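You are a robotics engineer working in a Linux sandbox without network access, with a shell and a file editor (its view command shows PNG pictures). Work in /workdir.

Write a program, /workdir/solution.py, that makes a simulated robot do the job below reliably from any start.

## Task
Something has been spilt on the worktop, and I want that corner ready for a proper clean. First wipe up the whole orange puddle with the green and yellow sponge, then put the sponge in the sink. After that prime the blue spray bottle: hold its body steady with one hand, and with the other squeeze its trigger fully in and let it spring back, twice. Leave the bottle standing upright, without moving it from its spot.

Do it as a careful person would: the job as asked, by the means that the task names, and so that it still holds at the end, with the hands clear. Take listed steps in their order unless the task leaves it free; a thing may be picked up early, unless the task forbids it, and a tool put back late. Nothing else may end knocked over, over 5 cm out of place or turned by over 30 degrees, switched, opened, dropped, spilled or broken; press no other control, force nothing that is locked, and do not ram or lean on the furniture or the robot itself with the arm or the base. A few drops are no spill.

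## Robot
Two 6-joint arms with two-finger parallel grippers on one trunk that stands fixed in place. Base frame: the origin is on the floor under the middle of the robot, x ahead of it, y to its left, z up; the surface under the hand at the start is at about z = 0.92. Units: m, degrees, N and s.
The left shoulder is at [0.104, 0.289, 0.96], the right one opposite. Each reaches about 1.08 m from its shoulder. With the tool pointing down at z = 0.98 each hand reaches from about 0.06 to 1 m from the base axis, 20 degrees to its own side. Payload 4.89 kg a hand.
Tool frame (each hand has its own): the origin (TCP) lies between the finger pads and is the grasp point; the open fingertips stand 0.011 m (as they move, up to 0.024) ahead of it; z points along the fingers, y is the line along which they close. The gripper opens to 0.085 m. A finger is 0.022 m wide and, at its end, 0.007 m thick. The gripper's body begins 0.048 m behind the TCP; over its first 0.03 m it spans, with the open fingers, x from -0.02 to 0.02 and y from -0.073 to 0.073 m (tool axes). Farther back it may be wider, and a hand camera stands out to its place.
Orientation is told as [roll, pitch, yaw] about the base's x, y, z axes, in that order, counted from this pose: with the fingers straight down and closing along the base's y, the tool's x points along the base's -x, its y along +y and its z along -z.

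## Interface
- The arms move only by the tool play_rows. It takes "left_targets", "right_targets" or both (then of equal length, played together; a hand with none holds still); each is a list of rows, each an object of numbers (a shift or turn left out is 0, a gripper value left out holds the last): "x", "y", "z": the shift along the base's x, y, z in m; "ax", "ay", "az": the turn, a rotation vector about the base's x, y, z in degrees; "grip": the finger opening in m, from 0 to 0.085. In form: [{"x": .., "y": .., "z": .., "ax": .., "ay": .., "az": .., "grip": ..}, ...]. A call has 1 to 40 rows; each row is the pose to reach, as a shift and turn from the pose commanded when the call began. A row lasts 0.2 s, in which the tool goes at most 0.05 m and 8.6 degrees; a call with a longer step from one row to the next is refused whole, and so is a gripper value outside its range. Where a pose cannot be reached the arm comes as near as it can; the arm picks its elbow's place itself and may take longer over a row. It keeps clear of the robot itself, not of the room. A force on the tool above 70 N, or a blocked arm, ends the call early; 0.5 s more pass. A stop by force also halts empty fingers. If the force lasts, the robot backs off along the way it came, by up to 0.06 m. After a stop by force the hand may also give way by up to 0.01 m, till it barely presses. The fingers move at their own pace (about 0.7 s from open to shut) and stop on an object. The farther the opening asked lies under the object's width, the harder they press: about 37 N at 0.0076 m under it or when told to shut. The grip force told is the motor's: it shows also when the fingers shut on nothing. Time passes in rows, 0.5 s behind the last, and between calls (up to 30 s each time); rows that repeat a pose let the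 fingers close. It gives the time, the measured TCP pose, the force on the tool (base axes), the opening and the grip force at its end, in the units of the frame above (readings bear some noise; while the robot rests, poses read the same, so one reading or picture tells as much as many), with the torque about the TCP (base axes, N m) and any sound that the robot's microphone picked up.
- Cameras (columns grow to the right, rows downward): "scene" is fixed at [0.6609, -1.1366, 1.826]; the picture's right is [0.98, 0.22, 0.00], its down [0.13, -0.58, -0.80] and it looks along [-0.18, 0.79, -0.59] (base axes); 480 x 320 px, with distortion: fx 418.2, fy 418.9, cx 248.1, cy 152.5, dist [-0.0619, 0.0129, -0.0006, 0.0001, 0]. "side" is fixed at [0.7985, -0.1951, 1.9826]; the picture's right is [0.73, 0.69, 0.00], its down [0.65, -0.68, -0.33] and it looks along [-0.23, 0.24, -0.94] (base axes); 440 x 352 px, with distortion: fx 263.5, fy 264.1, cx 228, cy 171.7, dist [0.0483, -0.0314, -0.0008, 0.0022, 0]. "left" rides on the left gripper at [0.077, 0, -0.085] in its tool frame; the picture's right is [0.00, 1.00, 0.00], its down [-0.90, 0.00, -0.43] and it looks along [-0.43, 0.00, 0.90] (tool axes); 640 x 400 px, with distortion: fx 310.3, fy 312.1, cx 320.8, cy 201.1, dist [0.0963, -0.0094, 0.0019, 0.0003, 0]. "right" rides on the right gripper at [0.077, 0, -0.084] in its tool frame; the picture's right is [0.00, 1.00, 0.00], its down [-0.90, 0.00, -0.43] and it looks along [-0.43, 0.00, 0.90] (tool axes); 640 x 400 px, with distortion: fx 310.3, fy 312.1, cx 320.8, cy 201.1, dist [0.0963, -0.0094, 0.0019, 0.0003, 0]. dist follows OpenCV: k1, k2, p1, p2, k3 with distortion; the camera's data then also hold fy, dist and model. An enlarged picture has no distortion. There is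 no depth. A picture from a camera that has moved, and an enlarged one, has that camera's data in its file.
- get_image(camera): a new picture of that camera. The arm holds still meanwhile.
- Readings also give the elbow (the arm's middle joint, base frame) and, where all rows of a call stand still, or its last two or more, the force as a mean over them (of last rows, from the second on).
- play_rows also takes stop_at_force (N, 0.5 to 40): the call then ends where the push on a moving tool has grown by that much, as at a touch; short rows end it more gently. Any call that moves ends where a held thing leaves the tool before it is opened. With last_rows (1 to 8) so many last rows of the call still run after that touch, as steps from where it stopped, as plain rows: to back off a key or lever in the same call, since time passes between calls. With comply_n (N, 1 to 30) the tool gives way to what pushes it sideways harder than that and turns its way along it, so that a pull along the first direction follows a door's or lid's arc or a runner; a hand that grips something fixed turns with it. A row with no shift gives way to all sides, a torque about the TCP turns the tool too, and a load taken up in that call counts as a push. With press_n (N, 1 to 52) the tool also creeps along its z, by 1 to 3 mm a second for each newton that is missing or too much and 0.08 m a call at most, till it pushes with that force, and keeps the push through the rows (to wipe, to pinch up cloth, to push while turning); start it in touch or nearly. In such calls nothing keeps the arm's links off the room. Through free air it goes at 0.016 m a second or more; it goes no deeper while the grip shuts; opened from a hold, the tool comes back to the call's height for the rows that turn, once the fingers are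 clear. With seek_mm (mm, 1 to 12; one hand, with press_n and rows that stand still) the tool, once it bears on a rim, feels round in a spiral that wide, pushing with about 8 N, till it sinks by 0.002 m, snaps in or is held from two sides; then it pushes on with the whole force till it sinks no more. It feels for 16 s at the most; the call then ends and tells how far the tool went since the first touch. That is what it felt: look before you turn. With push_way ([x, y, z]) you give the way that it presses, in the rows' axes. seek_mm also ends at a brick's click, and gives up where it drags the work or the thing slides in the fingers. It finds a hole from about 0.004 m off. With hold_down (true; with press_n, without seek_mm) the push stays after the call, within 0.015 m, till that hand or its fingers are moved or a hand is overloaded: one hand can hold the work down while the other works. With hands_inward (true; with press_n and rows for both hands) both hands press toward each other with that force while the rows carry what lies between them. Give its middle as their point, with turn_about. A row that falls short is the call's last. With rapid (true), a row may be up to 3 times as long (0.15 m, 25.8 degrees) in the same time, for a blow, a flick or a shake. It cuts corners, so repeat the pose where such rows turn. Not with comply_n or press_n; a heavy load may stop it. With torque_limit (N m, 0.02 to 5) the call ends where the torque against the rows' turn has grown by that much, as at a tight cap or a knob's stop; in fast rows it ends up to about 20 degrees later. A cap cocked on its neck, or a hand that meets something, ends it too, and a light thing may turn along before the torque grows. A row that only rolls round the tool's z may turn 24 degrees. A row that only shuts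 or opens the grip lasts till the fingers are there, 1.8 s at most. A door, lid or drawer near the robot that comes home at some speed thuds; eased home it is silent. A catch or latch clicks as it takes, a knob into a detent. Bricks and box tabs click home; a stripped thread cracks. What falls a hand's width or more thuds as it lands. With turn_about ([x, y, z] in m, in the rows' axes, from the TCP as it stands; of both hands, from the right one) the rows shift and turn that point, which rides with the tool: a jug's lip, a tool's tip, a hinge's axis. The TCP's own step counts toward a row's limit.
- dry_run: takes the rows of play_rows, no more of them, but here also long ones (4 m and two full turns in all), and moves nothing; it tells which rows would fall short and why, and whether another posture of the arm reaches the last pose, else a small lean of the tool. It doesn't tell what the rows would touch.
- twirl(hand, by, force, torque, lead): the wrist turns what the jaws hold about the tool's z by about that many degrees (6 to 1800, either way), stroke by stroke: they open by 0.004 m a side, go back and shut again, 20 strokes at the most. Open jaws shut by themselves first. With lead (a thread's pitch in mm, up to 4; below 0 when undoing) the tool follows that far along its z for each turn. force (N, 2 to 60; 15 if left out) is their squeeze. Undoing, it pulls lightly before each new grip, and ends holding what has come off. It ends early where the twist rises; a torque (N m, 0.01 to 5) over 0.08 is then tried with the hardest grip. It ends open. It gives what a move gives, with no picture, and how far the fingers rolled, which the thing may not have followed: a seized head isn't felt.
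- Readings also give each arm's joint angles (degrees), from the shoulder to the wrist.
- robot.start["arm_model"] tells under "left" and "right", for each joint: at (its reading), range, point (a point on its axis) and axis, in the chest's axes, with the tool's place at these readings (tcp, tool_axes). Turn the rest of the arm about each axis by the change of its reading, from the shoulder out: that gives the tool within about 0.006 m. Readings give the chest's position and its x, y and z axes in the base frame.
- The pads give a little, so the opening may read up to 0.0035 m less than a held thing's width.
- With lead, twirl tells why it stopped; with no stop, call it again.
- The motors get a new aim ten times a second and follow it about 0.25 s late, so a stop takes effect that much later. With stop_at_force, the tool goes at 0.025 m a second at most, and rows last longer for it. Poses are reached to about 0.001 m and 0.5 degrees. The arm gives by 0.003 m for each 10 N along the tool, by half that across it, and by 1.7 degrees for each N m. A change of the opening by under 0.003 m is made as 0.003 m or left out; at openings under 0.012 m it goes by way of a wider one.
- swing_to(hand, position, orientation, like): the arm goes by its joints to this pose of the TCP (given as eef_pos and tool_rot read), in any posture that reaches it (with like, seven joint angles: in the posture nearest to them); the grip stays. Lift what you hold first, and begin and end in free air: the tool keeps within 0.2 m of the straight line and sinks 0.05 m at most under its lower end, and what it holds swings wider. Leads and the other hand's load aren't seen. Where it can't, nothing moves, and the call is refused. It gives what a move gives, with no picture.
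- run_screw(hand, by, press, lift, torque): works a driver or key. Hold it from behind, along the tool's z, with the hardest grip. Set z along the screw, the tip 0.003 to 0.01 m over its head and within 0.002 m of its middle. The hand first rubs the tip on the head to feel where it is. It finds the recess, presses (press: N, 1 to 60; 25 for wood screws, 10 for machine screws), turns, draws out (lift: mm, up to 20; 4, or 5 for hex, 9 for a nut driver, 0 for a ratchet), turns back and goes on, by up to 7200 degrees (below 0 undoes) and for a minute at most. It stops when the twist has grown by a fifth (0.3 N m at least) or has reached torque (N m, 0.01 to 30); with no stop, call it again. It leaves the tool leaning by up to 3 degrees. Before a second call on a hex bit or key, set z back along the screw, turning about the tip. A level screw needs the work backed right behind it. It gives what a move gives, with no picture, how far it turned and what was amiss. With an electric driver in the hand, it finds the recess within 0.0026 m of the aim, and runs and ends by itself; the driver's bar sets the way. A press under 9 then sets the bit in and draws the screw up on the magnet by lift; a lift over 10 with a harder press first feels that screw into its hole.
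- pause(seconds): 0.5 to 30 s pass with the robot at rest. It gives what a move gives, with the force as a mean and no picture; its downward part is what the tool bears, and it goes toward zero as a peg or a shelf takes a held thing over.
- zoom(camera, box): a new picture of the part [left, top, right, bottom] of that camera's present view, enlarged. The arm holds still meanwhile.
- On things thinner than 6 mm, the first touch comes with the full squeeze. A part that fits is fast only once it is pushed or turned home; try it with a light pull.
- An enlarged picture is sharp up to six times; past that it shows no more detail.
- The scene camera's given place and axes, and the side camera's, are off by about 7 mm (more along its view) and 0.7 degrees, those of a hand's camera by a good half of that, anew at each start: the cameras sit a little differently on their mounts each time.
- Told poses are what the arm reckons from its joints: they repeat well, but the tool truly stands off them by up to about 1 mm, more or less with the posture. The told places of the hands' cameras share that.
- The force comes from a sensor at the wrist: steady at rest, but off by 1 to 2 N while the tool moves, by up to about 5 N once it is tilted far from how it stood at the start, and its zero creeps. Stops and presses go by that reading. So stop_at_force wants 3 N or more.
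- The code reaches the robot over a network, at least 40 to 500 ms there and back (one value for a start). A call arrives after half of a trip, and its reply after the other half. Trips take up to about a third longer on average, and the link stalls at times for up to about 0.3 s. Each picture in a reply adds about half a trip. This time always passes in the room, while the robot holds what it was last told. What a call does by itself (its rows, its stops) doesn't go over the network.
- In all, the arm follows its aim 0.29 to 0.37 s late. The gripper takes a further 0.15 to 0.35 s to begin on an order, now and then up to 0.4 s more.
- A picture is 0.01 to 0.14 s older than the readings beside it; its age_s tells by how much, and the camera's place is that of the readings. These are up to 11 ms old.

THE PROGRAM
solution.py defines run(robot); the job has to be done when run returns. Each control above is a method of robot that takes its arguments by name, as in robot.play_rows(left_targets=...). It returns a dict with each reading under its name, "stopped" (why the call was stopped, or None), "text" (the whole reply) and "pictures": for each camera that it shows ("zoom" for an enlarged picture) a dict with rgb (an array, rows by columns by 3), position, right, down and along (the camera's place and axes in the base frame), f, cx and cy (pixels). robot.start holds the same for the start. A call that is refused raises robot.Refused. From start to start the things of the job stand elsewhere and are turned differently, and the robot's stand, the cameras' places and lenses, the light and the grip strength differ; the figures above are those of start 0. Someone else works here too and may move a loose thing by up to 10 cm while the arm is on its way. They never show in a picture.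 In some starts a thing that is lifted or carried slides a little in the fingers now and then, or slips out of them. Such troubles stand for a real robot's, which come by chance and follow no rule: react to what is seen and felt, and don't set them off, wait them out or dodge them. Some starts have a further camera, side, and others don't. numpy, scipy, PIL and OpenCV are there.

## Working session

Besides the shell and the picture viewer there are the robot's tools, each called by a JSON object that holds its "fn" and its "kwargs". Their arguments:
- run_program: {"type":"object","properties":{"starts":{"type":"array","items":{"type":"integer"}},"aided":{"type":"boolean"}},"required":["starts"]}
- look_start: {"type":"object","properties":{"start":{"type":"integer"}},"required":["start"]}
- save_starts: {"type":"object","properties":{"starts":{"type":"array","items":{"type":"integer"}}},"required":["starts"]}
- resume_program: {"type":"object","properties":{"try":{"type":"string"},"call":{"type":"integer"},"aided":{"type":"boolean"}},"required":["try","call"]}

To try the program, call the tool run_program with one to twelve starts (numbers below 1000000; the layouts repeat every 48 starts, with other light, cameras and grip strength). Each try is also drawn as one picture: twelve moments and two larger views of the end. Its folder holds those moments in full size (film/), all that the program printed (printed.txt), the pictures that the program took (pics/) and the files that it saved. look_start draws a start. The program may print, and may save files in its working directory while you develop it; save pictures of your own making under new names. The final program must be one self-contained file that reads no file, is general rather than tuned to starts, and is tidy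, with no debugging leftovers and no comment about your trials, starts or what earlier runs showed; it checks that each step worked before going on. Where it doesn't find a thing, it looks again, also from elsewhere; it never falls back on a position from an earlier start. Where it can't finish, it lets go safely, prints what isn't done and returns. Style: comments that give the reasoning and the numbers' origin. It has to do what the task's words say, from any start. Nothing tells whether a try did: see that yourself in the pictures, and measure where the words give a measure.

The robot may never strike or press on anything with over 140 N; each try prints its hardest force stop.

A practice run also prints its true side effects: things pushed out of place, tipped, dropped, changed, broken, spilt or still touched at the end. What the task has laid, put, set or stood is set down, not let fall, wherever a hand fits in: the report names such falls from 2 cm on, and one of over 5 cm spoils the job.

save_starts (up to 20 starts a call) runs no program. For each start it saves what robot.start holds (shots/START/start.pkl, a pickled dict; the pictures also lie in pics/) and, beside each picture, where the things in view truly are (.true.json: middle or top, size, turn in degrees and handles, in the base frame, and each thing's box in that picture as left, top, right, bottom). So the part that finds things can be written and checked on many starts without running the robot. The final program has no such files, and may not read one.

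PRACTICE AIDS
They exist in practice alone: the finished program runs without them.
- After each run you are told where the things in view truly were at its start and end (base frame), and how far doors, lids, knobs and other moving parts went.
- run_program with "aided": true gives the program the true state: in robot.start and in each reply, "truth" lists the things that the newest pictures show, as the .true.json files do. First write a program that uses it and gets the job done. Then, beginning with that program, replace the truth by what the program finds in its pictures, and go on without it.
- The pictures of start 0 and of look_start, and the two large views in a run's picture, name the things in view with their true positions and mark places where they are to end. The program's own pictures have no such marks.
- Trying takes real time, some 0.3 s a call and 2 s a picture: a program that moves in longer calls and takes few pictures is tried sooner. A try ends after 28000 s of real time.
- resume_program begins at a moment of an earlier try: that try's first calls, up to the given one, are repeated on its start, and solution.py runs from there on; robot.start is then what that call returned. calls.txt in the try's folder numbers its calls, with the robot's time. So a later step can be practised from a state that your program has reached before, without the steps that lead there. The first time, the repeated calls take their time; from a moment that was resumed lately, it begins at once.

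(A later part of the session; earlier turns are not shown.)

```bash
cd /workdir && cat src/c_rig.py
```

```text
# ------------------------------------------------------------------- motion
def between(start, end, step, turn=8.0):
    """Poses on the straight way from start to end, both included."""
    shift = end[0] - start[0]
    vector = Rotation.from_matrix(end[1] @ start[1].T).as_rotvec()
    count = int(max(np.linalg.norm(shift) / step, np.degrees(np.linalg.norm(vector)) / turn)) + 1
    return [(start[0] + share * shift, Rotation.from_rotvec(share * vector).as_matrix() @ start[1])
            for share in np.linspace(0, 1, count + 1)]


def backed(pose, distance):
    """The pose drawn back along the fingers."""
    return pose[0] - distance * pose[1][:, 2], pose[1]


def raised(pose, height):
    return pose[0] + height * UP, pose[1]


class Rig:
    """The robot, its newest readings and what it knows of its surroundings."""
    STEP, TURN = 0.04, 7.0      # per row, under the limits of 0.05 m and 8.6 degrees
    BERTH = 0.035               # the gap sought on the way from place to place

    def __init__(self, robot):
        self.robot = robot
        self.reading = robot.start
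        self.arms = {hand: Arm(hand, robot.start) for hand in HANDS}
        self.load = {hand: np.zeros((0, 5)) for hand in HANDS}  # balls in the tool frame
        self.mounting = {hand: mounting_error(View(robot.start["pictures"][hand]), *self.pose(hand)) for hand in HANDS}
        self.sink = None
        self.bottle = None
        self.random = np.random.default_rng(0)

    def pose(self, hand):
        turn = Rotation.from_euler("xyz", self.reading[hand + "_tool_rot"], degrees=True)
        return np.array(self.reading[hand + "_eef_pos"]), turn.as_matrix() * [-1, 1, -1]

    def joints(self, hand):
        return np.array(self.reading[hand + "_joint angles"])[Arm.MOVING]

    def gap(self, hand):
        return min(self.reading[hand + "_finger_gap"], OPEN)

    def squeeze(self, hand):
        return self.reading[hand + "_gripper_force"]

    def look(self, camera, bare=False):
        """A new view, with the arms masked out unless bare."""
        view = View(self.robot.get_image(camera=camera)["pictures"][camera])
        if camera in HANDS:
            if self.mounting[camera] is None and self.gap(camera) > OPEN - 0.001:
                self.mounting[camera] = mounting_error(view, *self.pose(camera))
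            if self.mounting[camera] is not None:
                view.origin = view.origin + self.pose(camera)[1] @ self.mounting[camera]
        if bare:
            return view
        centres, radii, _ = zip(*map(self.balls, HANDS))
        return view.behind_balls(np.hstack(centres)[0], np.hstack(radii) + 0.002)

    def balls(self, hand, q=None, opening=None):
        tool = np.vstack([hand_balls(self.gap(hand) if opening is None else opening), self.load[hand]])
        return self.arms[hand].balls(self.joints(hand) if q is None else q, tool)

    def clearance(self, hand, q, opening=None, close=(), alone=False):
        """Least gap around the arm for each posture in q. Name in close what the
        hand is to work at, "worktop" or "bottle": the fingers may touch that, and
        at the bottle the hand is granted 0.02 m. With alone, the other arm is left out."""
        centres, radii, parts = self.balls(hand, q, opening)
        boxes, near = [TRUNK], {}
        if self.sink is not None:
            boxes.append(FITTINGS + np.r_[self.sink, 0])
            near["worktop"] = worktop_distance(centres, self.sink)
        if self.bottle is None:
            boxes.append(UNSEEN)
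        else:
            near["bottle"] = bottle_distance(centres, self.bottle)
        boxes = np.concatenate(boxes)
        gaps = box_distance(centres[:, :, None], boxes[:, 0], boxes[:, 1]).min(axis=-1)
        for name, distance in near.items():
            if name in close:
                distance = distance + np.select([parts == FINGER, parts == HAND], [np.inf, 0.02 * (name == "bottle")])
            gaps = np.minimum(gaps, distance)
        gaps = (gaps - radii).min(axis=1)
        own = [(centres[:, pick], radii[pick]) for pick in (parts >= WRIST, parts == UPPER_ARM)]
        gaps = np.minimum(gaps, gap_between(*own))
        if not alone:
            gaps = np.minimum(gaps, gap_between((centres, radii), self.balls(OTHER[hand])[:2]))
        return gaps

    def postures(self, hand, poses):
        """Joint vectors along a run of poses, or None if the arm cannot follow."""
        q = [self.arms[hand].inverse(*pose) for pose in poses]
        if any(one is None for one in q) or (len(q) > 1 and abs(np.diff(q, axis=0)).max() > 100):
            return None
        return np.array(q)

    def room_for(self, hand, poses, **options):
        q = self.postures(hand, poses)
        return -1.0 if q is None else float(self.clearance(hand, q, **options).min())

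    def effort(self, hand, pose):
        """Degrees that the joint with the longest way has to turn for a pose."""
        return float(abs(self.arms[hand].inverse(*pose) - self.joints(hand)).max())

    def play(self, hand, poses, grip=None, **options):
        """Run through poses, one a row. Tells whether stop_at_force ended it."""
        end = poses[-1][0]
        while poses:
            tcp, axes = self.pose(hand)
            rows = []
            for place, turned in poses[:40]:
                turn = Rotation.from_matrix(turned @ axes.T).as_rotvec(degrees=True)
                if rows and np.linalg.norm(turn) > 170:     # a rotation vector flips at 180
                    break
                rows.append(dict(zip(("x", "y", "z", "ax", "ay", "az"), map(float, np.r_[place - tcp, turn]))))
            if grip is not None:
                rows[0]["grip"] = float(grip)
            self.reading = self.robot.play_rows(**{hand + "_targets": rows}, **options)
            if self.reading["stopped"]:
                if "stop_at_force" in options:
                    return True
                raise Surprise(f"the {hand} hand was stopped: {self.reading['stopped']}")
            poses = poses[len(rows):]
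        if np.linalg.norm(self.pose(hand)[0] - end) > (0.03 if "press_n" in options else 0.012):
            raise Surprise(f"the {hand} hand fell short of its aim")
        return False

    def line(self, hand, pose, step=0.015, **options):
        """Go straight to a pose; step sets the pace."""
        return self.play(hand, between(self.pose(hand), pose, step, 4.0)[1:] + [pose], **options)

    def grip(self, hand, opening):
        """The standing rows outlast the fingers' late start and their 0.7 s."""
        self.reading = self.robot.play_rows(**{hand + "_targets": [{"grip": float(opening)}] + [{}] * 4})

    def rest(self, seconds):
        self.reading = self.robot.pause(seconds=seconds)

    def route(self, hand, goal):
        """A free way to the goal posture, straight in joint space between at most
        two stops, or None. A load goes low and stays over the worktop or the
        sink, so that it does not fall far if it slips."""
        arm, start, laden = self.arms[hand], self.joints(hand), len(self.load[hand]) > 0
        ends = self.clearance(hand, np.array([start, goal]))
        stops = [start, goal]
        poses = []
        for end in zip(*arm.forward(np.array(stops))):      # over either end, or drawn back from it
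            poses += [raised(end, height) for height in (0.06, 0.14, 0.24, 0.36)]
            poses += [backed(end, 0.1), (end[0] + 0.07 * np.cross(UP, end[1][:, 1]), end[1])]
        for count in range(80):                             # anywhere between, aside or higher up
            tcp, axes = (f[0] for f in arm.forward(start + self.random.random() * (goal - start)))
            highest = (0.04, 0.4, 0.4)[count % 3]
            poses.append((tcp + self.random.uniform((-0.2, -0.2, 0.0), (0.2, 0.2, highest)), axes))
        for q in (arm.inverse(*pose) for pose in poses):
            if q is not None and self.clearance(hand, q)[0] > self.BERTH:
                stops.append(q)
        others = range(2, len(stops))
        ways = [(0, 1)] + [(0, i, 1) for i in others] + [(0, i, j, 1) for i in others for j in others if i != j]
        places = arm.forward(np.array(stops))[0]
        lengths = np.linalg.norm((np.array(stops)[:, None] - stops) * (1, 1, 1, 0.5, 0.5, 0.2), axis=-1) + 3
        ways.sort(key=lambda way: lengths[way[:-1], way[1:]].sum() + laden * 500 * places[way, 2].max())
        free = {}

        def leg_is_free(i, j):
            if (i, j) not in free:
                q = np.linspace(stops[i], stops[j], int(abs(stops[i] - stops[j]).max() / 2) + 12)
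                # Where an end is tighter than the berth, the gap has to widen away from it.
                tcp, need = arm.forward(q)[0], self.BERTH
                for index, end in ((i, tcp[0]), (j, tcp[-1])):
                    if index < 2:
                        need = np.minimum(need, ends[index] - 0.004 + 0.08 * np.linalg.norm(tcp - end, axis=1))
                over = not laden or tcp[:, 0].min() > min(self.sink[0] + FRONT_EDGE + 0.07, places[:2, 0].min()) - 0.005
                free[i, j] = over and bool(np.all(self.clearance(hand, q) >= need))
            return free[i, j]

        for way in ways:
            if free.get(way[:2], True) and free.get(way[-2:], True) and all(map(leg_is_free, way, way[1:])):
                return [stops[i] for i in way]
        return None

    def travel(self, hand, pose, grip=None):
        """Take the hand through free air to a pose."""
        arm = self.arms[hand]
        goal = arm.inverse(*pose)
        way = None if goal is None else self.route(hand, goal)
        if way is None:
            raise Surprise(f"the {hand} hand has no free way to {np.round(pose[0], 2)}")
        poses = []
        for a, b in zip(way, way[1:]):
            # Eased legs: the arm follows late and would cut a corner taken at speed.
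            for count in range(3, 200):
                share = (1 - np.cos(np.linspace(0, np.pi, count + 1))) / 2
                places, turns = arm.forward(a + share[:, None] * (b - a))
                swing = Rotation.from_matrix(turns[1:] @ turns[:-1].transpose(0, 2, 1)).magnitude()
                if (np.linalg.norm(np.diff(places, axis=0), axis=1).max() < self.STEP
                        and np.degrees(swing.max()) < self.TURN):
                    break
            poses += list(zip(places[1:], turns[1:]))
        self.play(hand, poses + [pose], grip)
```

```bash
cd /workdir && cat src/d_job.py
```

```text
# ------------------------------------------------------------------ looking
class Scout:
    """Finds the things, and notices when someone has moved the bottle."""
    HIGH = 1.34     # the fingertips clear the bottle (1.19) and the tap (1.235) by a hand's width

    def __init__(self, rig):
        self.rig = rig
        self.fixed = [name for name in ("scene", "side") if name in rig.robot.start["pictures"]]
        self.spill = None
        self.sponge = None
        self.watched = None     # the bottle as the right hand's camera alone has it

    def lookout(self):
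        """Over the sink, from where the right hand's camera sees the whole corner."""
        return np.r_[self.rig.sink + (-0.14, -0.10), 1.32], aim(80, 44)

    def overhead(self, along, azimuth=0):
        """Over the worktop, so far along it from the sink, with the camera looking down."""
        return np.r_[self.rig.sink + (-0.15, along), 1.36], aim(azimuth, 98)

    def find_sink(self):
        rig = self.rig
        for hand in HANDS:
            tcp, axes = rig.pose(hand)
            rig.line(hand, (np.r_[tcp[:2], max(tcp[2], self.HIGH)], axes), step=0.03, grip=OPEN)
        views = []
        for place in ((0.49, -0.20), (0.42, -0.30), (0.45, -0.10)):     # the sink is before the right arm
            rig.travel("right", (np.r_[place, 1.37], aim(0, 98)))
            views.append(rig.look("right"))
            rig.sink = find_sink(views)
            if rig.sink is not None:
                self.spill = Spill(rig.sink)
                return
            views += map(rig.look, self.fixed)
        raise Trouble("the sink was not found")

    def survey(self, sponge=False, spill=False):
        """Find the bottle, and the sponge and the puddle if they are asked for,
        from more and more places till all of them are found."""
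        rig = self.rig
        rig.travel("right", self.lookout())
        if rig.bottle is not None:      # the left hand may be low: it needs the bottle's place to get away
            rough = find_bottle([rig.look(name) for name in ["right"] + self.fixed], rig.sink, lead=0)
            rig.bottle = rig.bottle if rough is None else rough
        left, missing = [], ["bottle"]
        for along, azimuth in ((0.36, 0), (0.66, 0), (0.15, -30), (0.52, 60), (0.52, -60)):
            pose = self.overhead(along, azimuth)
            if rig.room_for("left", [pose]) < rig.BERTH:
                continue
            rig.travel("left", pose)
            left.append(rig.look("left"))
            if len(left) < 2:
                continue
            right = rig.look("right")
            # Old views are let go, in case a thing was moved since.
            views = left[-2:] + [right] + (list(map(rig.look, self.fixed)) if len(left) > 3 else [])
            bottle = find_bottle(views, rig.sink)
            if bottle is None:
                continue
            rig.bottle, self.watched = bottle, follow_bottle([right], bottle)
            if sponge:
                self.sponge = self.find_sponge(views) or self.find_sponge(left[-1:])
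            if spill:
                for view in left[-2:]:
                    self.spill.take_in(view, bottle)
                self.spill.tidy()
            missing = [name for name, lacking in (("sponge", sponge and self.sponge is None),
                                                  ("puddle", spill and not self.spill.site.any())) if lacking]
            if not missing:
                return
        raise Trouble("not found: the " + " and the ".join(missing))

    def find_sponge(self, views):
        """The bottle is masked, for its label has yellow and green tones."""
        return find_sponge([view.behind(bottle_pieces(self.rig.bottle), 2) for view in views], self.rig.sink)

    def watch_bottle(self):
        """Make sure from the lookout that the bottle stands where it stood."""
        view = self.rig.look("right")
        if self.watched is None:
            self.watched = follow_bottle([view], self.rig.bottle)
            return
        match = Match([view], bottle_table, np.r_[self.watched[:2], TOP])
        if match.share(bottle_pieces(self.watched), BLUE)[1] > 12:     # else the left arm hides it
            if not stands_at(follow_bottle([view], self.watched), self.watched, 0.02, 25):
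                raise Surprise("the bottle has been moved")


def stands_at(bottle, place, distance, degrees):
    return (bottle is not None and np.linalg.norm(bottle[:2] - place[:2]) < distance
            and abs(wrap(bottle[2] - place[2])) < degrees)


# ------------------------------------------------------------------- wiping
class Wiper:
    """The left hand's work with the sponge."""
    LIFT = 0.055    # how high the sponge is carried
    PRESS = 6.0     # N on the worktop: it lays the sponge flat without crushing it
    # Gap left to the bottle's foot, round by round. The bottle's place is known to
    # about 0.004 m, so the last rounds go as far as a light brush.
    GAPS = (0.008, 0.003, -0.001, -0.004)

    def __init__(self, rig, scout):
        self.rig, self.scout = rig, scout
        self.held = False
        self.size = self.dip = self.ahead = None    # the sponge in the hand; its middle is ahead of the TCP
        self.rounds = 0
        self.wiped = self.clean = self.stowed = False

    @staticmethod
    def pose(foot, azimuth, size, dip, ahead):
        """The hand's pose on a sponge. The pads reach 0.023 m under the TCP, so
        at the sponge's top they take it deep and stay off the worktop."""
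        return foot + (size[2] - 0.001) * UP - ahead * heading(azimuth), aim(azimuth, dip)

    def resting(self, foot, azimuth):
        return self.pose(foot, azimuth, self.size, self.dip, self.ahead)

    def azimuth(self):
        return bearing(self.rig.pose("left")[1][:, 1]) - 90

    def work(self):
        """Go on from where the work stands till the sponge is in the sink."""
        self.scout.survey(sponge=not self.held, spill=not self.wiped)
        while not self.wiped:
            if not self.held:
                self.take()
            self.wipe_round()
        if not self.held:
            self.take()
        self.stow()

    def choose_grasp(self, sponge):
        """A hand that leans back leaves the sponge's front end free to go right up
        to the bottle; the other grips are for a sponge that lies awkwardly."""
        options = []
        for azimuth in (sponge.yaw, sponge.yaw + 180):
            for dip, ahead, liking in ((75, 0.006, 0.0), (90, 0.0, -0.012), (62, 0.012, -0.012), (62, 0.028, -0.025)):
                grasp = (azimuth, sponge.size, dip, min(ahead, sponge.size[0] / 2 - 0.017))
                pose = self.pose(sponge.foot, *grasp)
                room = self.rig.room_for("left", [raised(pose, h) for h in (0, 0.04, 0.11)],
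                                         opening=OPEN, close=("worktop",))
                if room > 0.004:
                    options.append((min(room, 0.035) + liking - 5e-5 * self.rig.effort("left", pose), grasp))
        if not options:
            raise Trouble("the hand has no room at the sponge")
        return max(options, key=lambda option: option[0])[1]

    def come_down_on_sponge(self):
        """Lower the open hand round the sponge, looking at each stage. Tells
        whether it got there; if not, the sponge's new place is noted."""
        rig, scout = self.rig, self.scout
        azimuth, self.size, self.dip, self.ahead = self.choose_grasp(scout.sponge)
        for height, tolerance in ((0.11, 0.025), (0.04, 0.012), (0.0, 0.008)):
            before = scout.sponge
            pose = raised(self.resting(before.foot, azimuth), height)
            touched = False
            if height > 0.1:
                rig.travel("left", pose, OPEN)
            elif height > 0:
                rig.line("left", pose)
            else:
                touched = rig.line("left", pose, stop_at_force=5)
            if height > 0:
                scout.watch_bottle()
            sponge = scout.sponge = scout.find_sponge([rig.look("left")])
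            if sponge is None:
                raise Surprise("the sponge is not where it was")
            turn = wrap(sponge.yaw - azimuth, 180)
            if (touched or np.linalg.norm(sponge.foot - before.foot) > tolerance or abs(turn) > 15
                    or (sponge.size != self.size).any()):
                rig.line("left", raised(pose, 0.11 - height))
                return False
            azimuth += turn
        return True

    def take(self):
        rig = self.rig
        if not any(self.come_down_on_sponge() for _ in range(4)):
            raise Surprise("the hand did not get round the sponge")
        tcp, axes = rig.pose("left")
        foot, frame = self.scout.sponge.foot, yawed(self.azimuth())
        self.ahead = float((foot - tcp) @ frame[:, 0])
        # Squashed by a third, the sponge is held with about 10 N and keeps its shape.
        rig.grip("left", 0.67 * self.size[1])
        radius = 0.016
        steps = [np.linspace(radius - 0.002, side - radius + 0.002, int(side / 0.02)) - side / 2 for side in self.size]
        inner = np.array(np.meshgrid(*steps)).reshape(3, -1).T + self.size[2] / 2 * UP
        centres = (foot + inner @ frame.T - tcp) @ axes
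        rig.load["left"] = np.c_[centres, np.tile((radius, FINGER), (len(centres), 1))]
        self.held = True
        self.lift()

    def lift(self):
        self.rig.line("left", raised(self.rig.pose("left"), self.LIFT))
        if not self.gripping():
            raise Surprise("the sponge is not in the hand")

    def gripping(self):
        """Fingers that stand at their opening on nothing read about 0.1 N."""
        return self.rig.squeeze("left") > 1.5

    def release(self):
        self.rig.grip("left", OPEN)
        self.held, self.rig.load["left"] = False, np.zeros((0, 5))

    def set_down(self):
        """Lower the sponge onto what is under it, let go and rise."""
        rig = self.rig
        tcp, axes = rig.pose("left")
        floor = BASIN_FLOOR if (abs(tcp[:2] - rig.sink) < BASIN).all() else TOP
        down = (np.r_[tcp[:2], floor + self.size[2]], axes)
        if tcp[2] > down[0][2] + 0.03:
            rig.line("left", raised(down, 0.025))
        # 5 N also lays a sponge flat that has come to hang askew.
        rig.line("left", raised(down, -0.012), stop_at_force=5)
        self.release()
        rig.line("left", raised(down, TOP - floor + 0.11), step=0.025)

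    def recover(self):
        """After a surprise: let things settle, and bring the hand off the worktop."""
        rig = self.rig
        rig.rest(1.0)
        if not (self.held and self.gripping()):
            self.release()
        pose = rig.pose("left")
        if pose[0][2] < TOP + 0.10:
            rig.line("left", raised(pose, TOP + 0.12 - pose[0][2]))

    def free_lanes(self, middle, gap):
        """The straight runs that the sponge can make sideways without meeting the
        bottle or leaving the worktop: azimuth, offset along it, first and last
        offset across it, all counted from middle."""
        rig = self.rig
        along, across = np.arange(-0.10, 0.101, 0.003), np.arange(-0.15, 0.151, 0.005)
        edge = np.linspace(-0.5, 0.5, 7)
        outline = np.array([p for a in edge for b in (-0.5, 0.5) for p in ((a, b, 0.4), (b, a, 0.4))]) * self.size
        hand = hand_balls(rig.gap("left"))
        lanes = []
        for azimuth in rig.bottle[2] + np.arange(0, 360, 15):
            frame = yawed(azimuth)
            feet = middle + along[:, None, None] * frame[:, 0] + across[:, None] * frame[:, 1]
            tcp, axes = self.resting(np.zeros(3), azimuth)
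            free = feet[..., 0] > rig.sink[0] + FRONT_EDGE + 0.045
            if np.linalg.norm(middle[:2] - rig.bottle[:2]) < 0.40:
                sponge_gaps = bottle_distance(feet[:, :, None] + outline @ frame.T, rig.bottle)
                hand_gaps = bottle_distance(feet[:, :, None] + tcp + hand[:, :3] @ axes.T, rig.bottle) - hand[:, 3]
                free &= (sponge_gaps.min(axis=-1) > gap) & (hand_gaps.min(axis=-1) > 0.010)
            for offset, row in zip(along, free):
                bounds = np.flatnonzero(np.diff(np.r_[0, row, 0])).reshape(-1, 2)
                lanes += [(azimuth, offset, across[first], across[last - 1]) for first, last in bounds]
        return lanes

    def best_stroke(self, lanes, middle, worth):
        """The stroke that passes over most of what is due (worth tells how much
        each cell of the map counts): its end poses and its cells, or None."""
        rig, cells = self.rig, self.scout.spill.cells
        due = worth > 0
        # The sponge's last 4 mm all round are not relied on.
        length, width = self.size[:2] / 2 - 0.004
        options, places, now = [], {}, self.azimuth()
        for azimuth, offset, first, last in lanes:
            if azimuth not in places:
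                places[azimuth] = ((cells[due] - middle) @ yawed(azimuth)).T
            along, across, _ = places[azimuth]
            # A cell counts where the sponge rubs over it for 0.02 m, each way.
            swept = (abs(along - offset) < length) & (
                np.minimum(last, across + width) - np.maximum(first, across - width) >= 0.02)
            if swept.any():
                ends = max(first, across[swept].min() - width), min(last, across[swept].max() + width)
                gain = worth[due][swept].sum() * (1 - abs(wrap(azimuth - now)) / 720)
                options.append((gain - 20 * abs(offset - along[swept].mean()), azimuth, offset, ends, swept))
        options.sort(key=lambda option: -option[0])
        for gain, azimuth, offset, ends, swept in options[:400]:
            if gain < 2:
                break
            poses = [self.resting(middle + yawed(azimuth) @ (offset, end, 0), azimuth) for end in ends]
            poses.sort(key=lambda pose: -np.linalg.norm(pose[0][:2] - rig.bottle[:2]))     # the roomier end first
            way = [raised(poses[0], self.LIFT)] + between(*poses, 0.03)
            if rig.room_for("left", way, close=("worktop", "bottle")) > 0.025:
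                passed = np.zeros(due.shape, bool)
                passed[due] = swept
                return poses, passed
        return None

    def wipe_round(self):
        """Wipe all that is orange or has not been seen, and 0.012 m round it
        against the cameras' error; then look whether anything is left."""
        rig, spill = self.rig, self.scout.spill
        due = spill.orange | spill.unseen(rig.bottle)
        if due.any():
            worth = np.where(due, 1.0, 0.1 * spill.around(due, 0.012))
            middle = spill.cells[due].mean(axis=0)
            lanes = self.free_lanes(middle, self.GAPS[self.rounds])
            for _ in range(6):
                stroke = self.best_stroke(lanes, middle, worth)
                if stroke is None:
                    break
                (first, last), passed = stroke
                self.scout.watch_bottle()
                rig.travel("left", raised(first, self.LIFT))
                rig.line("left", raised(first, 0.004))
                there = between(first, last, 0.012)
                rig.play("left", [first] * 2 + there + there[::-1], press_n=self.PRESS, push_way=[0, 0, -1])
                self.lift()
                worth[passed], spill.orange[passed] = 0, False
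        self.inspect()
        self.rounds += 1
        self.clean = not spill.orange.any() and spill.unseen(rig.bottle).sum() < 0.02 * spill.site.sum()
        self.wiped = self.clean or self.rounds == len(self.GAPS)

    def inspect(self):
        """Look at the puddle's site anew, past the sponge and the bottle."""
        rig, spill = self.rig, self.scout.spill
        spill.forget()
        for count in range(4):
            view = rig.look("left")
            spill.take_in(view, rig.bottle)
            spill.tidy()
            unseen = spill.cells[spill.unseen(rig.bottle)]
            if len(unseen) < 0.005 * spill.site.sum() or count == 3:
                break
            now, options = rig.pose("left"), []
            for turn in (0, -45, 45, -90, 90):
                for side in range(0, 360, 30):
                    for reach in (0.11, 0.15, 0.19):
                        foot = unseen.mean(axis=0) + reach * heading(side) + 0.12 * UP
                        pose = self.resting(foot, self.azimuth() + turn)
                        if foot[0] > rig.sink[0] + FRONT_EDGE + 0.10 and rig.room_for("left", [pose]) > rig.BERTH:
                            planned = view.carried(now, pose).behind(bottle_pieces(rig.bottle), 2)
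                            options.append((planned.sample(planned.free, unseen)[1].mean() - abs(turn) / 900, pose))
            gain, pose = max(options, key=lambda option: option[0], default=(0, None))
            if gain < 0.1:
                break
            rig.travel("left", pose)

    def stow(self):
        """Set the sponge down on the sink's floor, clear of the drain in its middle."""
        rig, options = self.rig, []
        depth = TOP - BASIN_FLOOR + self.LIFT
        for spot in ((0.0, 0.12), (0.05, 0.11), (-0.05, 0.13)):
            for turn in range(-180, 180, 20):
                pose = self.resting(np.r_[rig.sink + spot, BASIN_FLOOR], self.azimuth() + turn)
                way = [raised(pose, height) for height in np.linspace(0, depth + 0.06, 7)]
                room = rig.room_for("left", way, opening=OPEN, close=("worktop",))
                if room > 0.015:
                    options.append((min(room, 0.05) - 1e-4 * rig.effort("left", way[-1]), pose))
        if not options:
            raise Trouble("the hand has no room in the sink")
        self.scout.watch_bottle()
        rig.travel("left", raised(max(options, key=lambda option: option[0])[1], depth))
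        if not self.gripping():
            raise Surprise("the sponge is not in the hand")
        self.set_down()
        sponge = self.scout.find_sponge([rig.look("left")])
        if sponge is None or sponge.foot[2] > BASIN_FLOOR:
            raise Surprise("the sponge is not seen in the sink")
        self.stowed = True


# ------------------------------------------------------------------ priming
def hold_pose(bottle, end, dip, depth):
    """The hand on the body's flat sides, from behind (end 0) or from the front
    (180), with the TCP depth short of the bottle's axis."""
    azimuth = bottle[2] + end
    return np.r_[bottle[:2], TOP + 0.085] - depth * heading(azimuth), aim(azimuth, dip)


def pinch_pose(bottle, side, skew, dip, pressed=False):
    """The hand from one side, one finger before the trigger and one behind the
    collar, so that the squeeze does not push the bottle. The pads' upper edges
    pass 0.005 m under the head. The TCP is midway between the collar's back
    (-0.0155) and the trigger's front (0.047, or 0.035 once it is in)."""
    azimuth, slope = bottle[2] + side + skew, np.radians(dip)
    deeper = 0.02 * abs(np.sin(np.radians(skew)))
    height = 0.220 - 0.011 / np.cos(slope) - (0.012 + deeper) * np.tan(slope)
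    middle = (0.0095 if pressed else 0.0155) * heading(bottle[2])
    return np.r_[bottle[:2], TOP + height] + middle + deeper * heading(azimuth), aim(azimuth, dip)


class Primer:
    """Both hands' work on the bottle."""
    STANDOFF = 0.12     # where a hand waits and looks: its fingertips are 0.06 m or more from the bottle
    # Ways to hold and to pinch, each with what it is liked less than the best, in m of gap.
    HOLDS = [((end, dip, depth), 1.2 * (depth - 0.022) + 1e-4 * abs(dip - 30))
             for end in (0, 180) for dip in (24, 30, 40, 50) for depth in (0.022, 0.032, 0.042)]
    PINCHES = [((side, skew, dip), 6e-4 * abs(skew) + 2e-4 * abs(dip - 20))
               for side in (-90, 90) for skew in (0, -10, 10, -20, 20) for dip in (10, 20, 30, 40)]

    def __init__(self, rig, scout):
        self.rig, self.scout = rig, scout
        self.close = []     # the hands at the bottle, in the order of their coming
        self.squeezes = 0
        self.spot = None    # where the bottle belongs while it is out of place
        self.done = False

    def reachable(self, hand, bottle, ways, pose_of):
        """The ways that a hand has room for at a bottle so placed: what each
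        scores, the way, and the arm's balls there and at the standoff."""
        rig, found = copy.copy(self.rig), []
        rig.bottle = bottle
        for way, dislike in ways:
            pose = pose_of(bottle, *way)
            q = rig.postures(hand, [backed(pose, distance) for distance in (0, 0.04, self.STANDOFF)])
            if q is not None:
                room = rig.clearance(hand, q, OPEN, close=("bottle",), alone=True).min()
                if room > 0.018:
                    found.append((min(room, 0.04) - dislike, way, rig.balls(hand, q, OPEN)[:2]))
        return sorted(found, key=lambda entry: -entry[0])

    def plan(self, bottle):
        """The holding hand, its way to hold and the other's way to pinch, or None."""
        options = []
        for holder in HANDS:
            holds = self.reachable(holder, bottle, self.HOLDS, hold_pose)
            pinches = self.reachable(OTHER[holder], bottle, self.PINCHES, pinch_pose) if holds else []
            for hold_score, hold, (centres, radii) in holds:
                for pinch_score, pinch, balls in pinches:
                    gap = gap_between(balls, (centres[0], radii)).min()
                    if gap > 0.012:
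                        options.append((hold_score + pinch_score + min(gap, 0.04), holder, hold, pinch))
        return max(options, key=lambda option: option[0])[1:] if options else None

    def follow(self, hands, turn=8.0):
        """Correct the bottle's pose from close by."""
        rig = self.rig
        bottle = follow_bottle([rig.look(hand) for hand in hands], rig.bottle, turn)
        if not stands_at(bottle, rig.bottle, 0.02, 20):
            raise Surprise("the bottle is not where it was")
        rig.bottle = bottle

    def hold(self, hand, way):
        """From the standoff, take the body; the other hand's camera looks on."""
        rig = self.rig
        self.close.append(hand)
        rig.line(hand, backed(hold_pose(rig.bottle, *way), 0.075), step=0.01)
        self.follow(HANDS)
        rig.line(hand, hold_pose(rig.bottle, *way), step=0.008)
        rig.grip(hand, 0.045)       # 0.011 m under the body's thickness: the full grip
        if not self.holding(hand):
            rig.rest(0.6)
            if not self.holding(hand):
                raise Surprise("the hand did not get hold of the bottle")
        # The flat pads have turned the bottle in line with the hand.
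        rig.bottle[2] = bearing(rig.pose(hand)[1][:, 1]) - 90 - way[0]

    def holding(self, hand):
        return 0.047 < self.rig.gap(hand) < 0.062 and self.rig.squeeze(hand) > 8

    def pump(self, hand, way):
        """One squeeze and its release, counted once the trigger was felt fully in."""
        rig = self.rig
        rig.line(hand, pinch_pose(rig.bottle, *way), grip=0.068)
        rig.line(hand, pinch_pose(rig.bottle, *way, pressed=True), grip=0.035)
        rig.rest(0.8)
        # At its stop the trigger's front is 0.052 m from the collar's back (at rest
        # 0.062, the collar alone 0.031), and its spring alone takes up to 13 N.
        gap, force = rig.gap(hand), rig.squeeze(hand)
        angle = trigger_angle(rig.look(hand, bare=True), rig.bottle)
        fully_in = 0.042 < gap < 0.056 and force > 15 and (angle is None or angle > 0.75 * STROKE)
        held = self.holding(OTHER[hand])
        note("pump", gap, force, angle, held, rig.gap(OTHER[hand]), rig.squeeze(OTHER[hand]))
        rig.line(hand, pinch_pose(rig.bottle, *way), grip=OPEN)
        rig.rest(1.0)
        if not (fully_in and held):
            raise Surprise("the trigger did not go fully in" if held else "the hold on the bottle gave way")
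        self.squeezes += 1
        angle = trigger_angle(rig.look(hand, bare=True), rig.bottle)
        note("released", angle)
        if angle is not None and angle > 0.5 * STROKE:
            raise Trouble("the trigger did not spring back")

    def withdraw(self):
        """Open the hands at the bottle and draw them straight back, the holding one last."""
        rig = self.rig
        while self.close:
            hand = self.close.pop()
            if rig.gap(hand) < OPEN - 0.003:
                rig.grip(hand, OPEN)
            way = between(rig.pose(hand), backed(rig.pose(hand), self.STANDOFF), 0.012)[1:]
            while len(way) > 5 and rig.postures(hand, way) is None:
                way.pop()
            rig.play(hand, way)

    def prime(self, holder, hold, pinch):
        rig, pincher = self.rig, OTHER[holder]
        poses = {holder: hold_pose(rig.bottle, *hold), pincher: pinch_pose(rig.bottle, *pinch)}
        self.scout.watch_bottle()
        rig.travel("left", backed(poses["left"], self.STANDOFF), OPEN)
        self.follow(HANDS)
        rig.travel("right", backed(poses["right"], self.STANDOFF), OPEN)
        self.follow(HANDS)
        self.hold(holder, hold)
        self.follow([pincher], turn=0)
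        self.close.append(pincher)
        rig.line(pincher, backed(pinch_pose(rig.bottle, *pinch), 0.06), step=0.012)
        self.follow([pincher], turn=0)
        rig.line(pincher, pinch_pose(rig.bottle, *pinch), step=0.008)
        while self.squeezes < 2:
            self.pump(pincher, pinch)
        self.withdraw()

    def work(self, look_first):
        rig = self.rig
        if look_first:
            self.scout.survey()
        if self.squeezes < 2:
            plan = self.plan(rig.bottle)
            note("plan", plan)
            if plan is None:
                raise Trouble("the two hands cannot both reach the bottle")
            spot = rig.bottle.copy()
            self.prime(*plan)
            self.follow(HANDS)
            note("moved", rig.bottle - spot)
        self.done = True
        rig.travel("right", self.scout.lookout())
        rig.travel("left", self.scout.overhead(0.66))


# ------------------------------------------------------------------ the job
def persist(work, recover, attempts):
    """Do the work; after each surprise, recover and take it up again."""
    for attempt in range(attempts):
        try:
            return work(attempt > 0)
        except Surprise as surprise:
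            print(f"Looking again: {surprise}.")
            recover()
    raise Trouble("too much went wrong in a row")


def run(robot):
    rig = Rig(robot)
    scout = Scout(rig)
    wiper, primer = Wiper(rig, scout), Primer(rig, scout)
    try:
        scout.find_sink()
        persist(lambda again: wiper.work(), wiper.recover, 8)
        persist(primer.work, primer.withdraw, 5)
    except (Trouble, robot.Refused) as trouble:
        print(f"Stopping: {trouble}.")
        try:
            primer.withdraw()
            if wiper.held:
                wiper.set_down()
        except (Trouble, robot.Refused) as trouble:
            print(f"Could not draw back: {trouble}.")
    steps = {"wipe up the whole puddle": wiper.clean, "put the sponge in the sink": wiper.stowed,
             "prime the bottle and leave it on its spot": primer.done}
    undone = [step for step, done in steps.items() if not done]
    print("Not done: " + "; ".join(undone) + "." if undone else "All done.")
```

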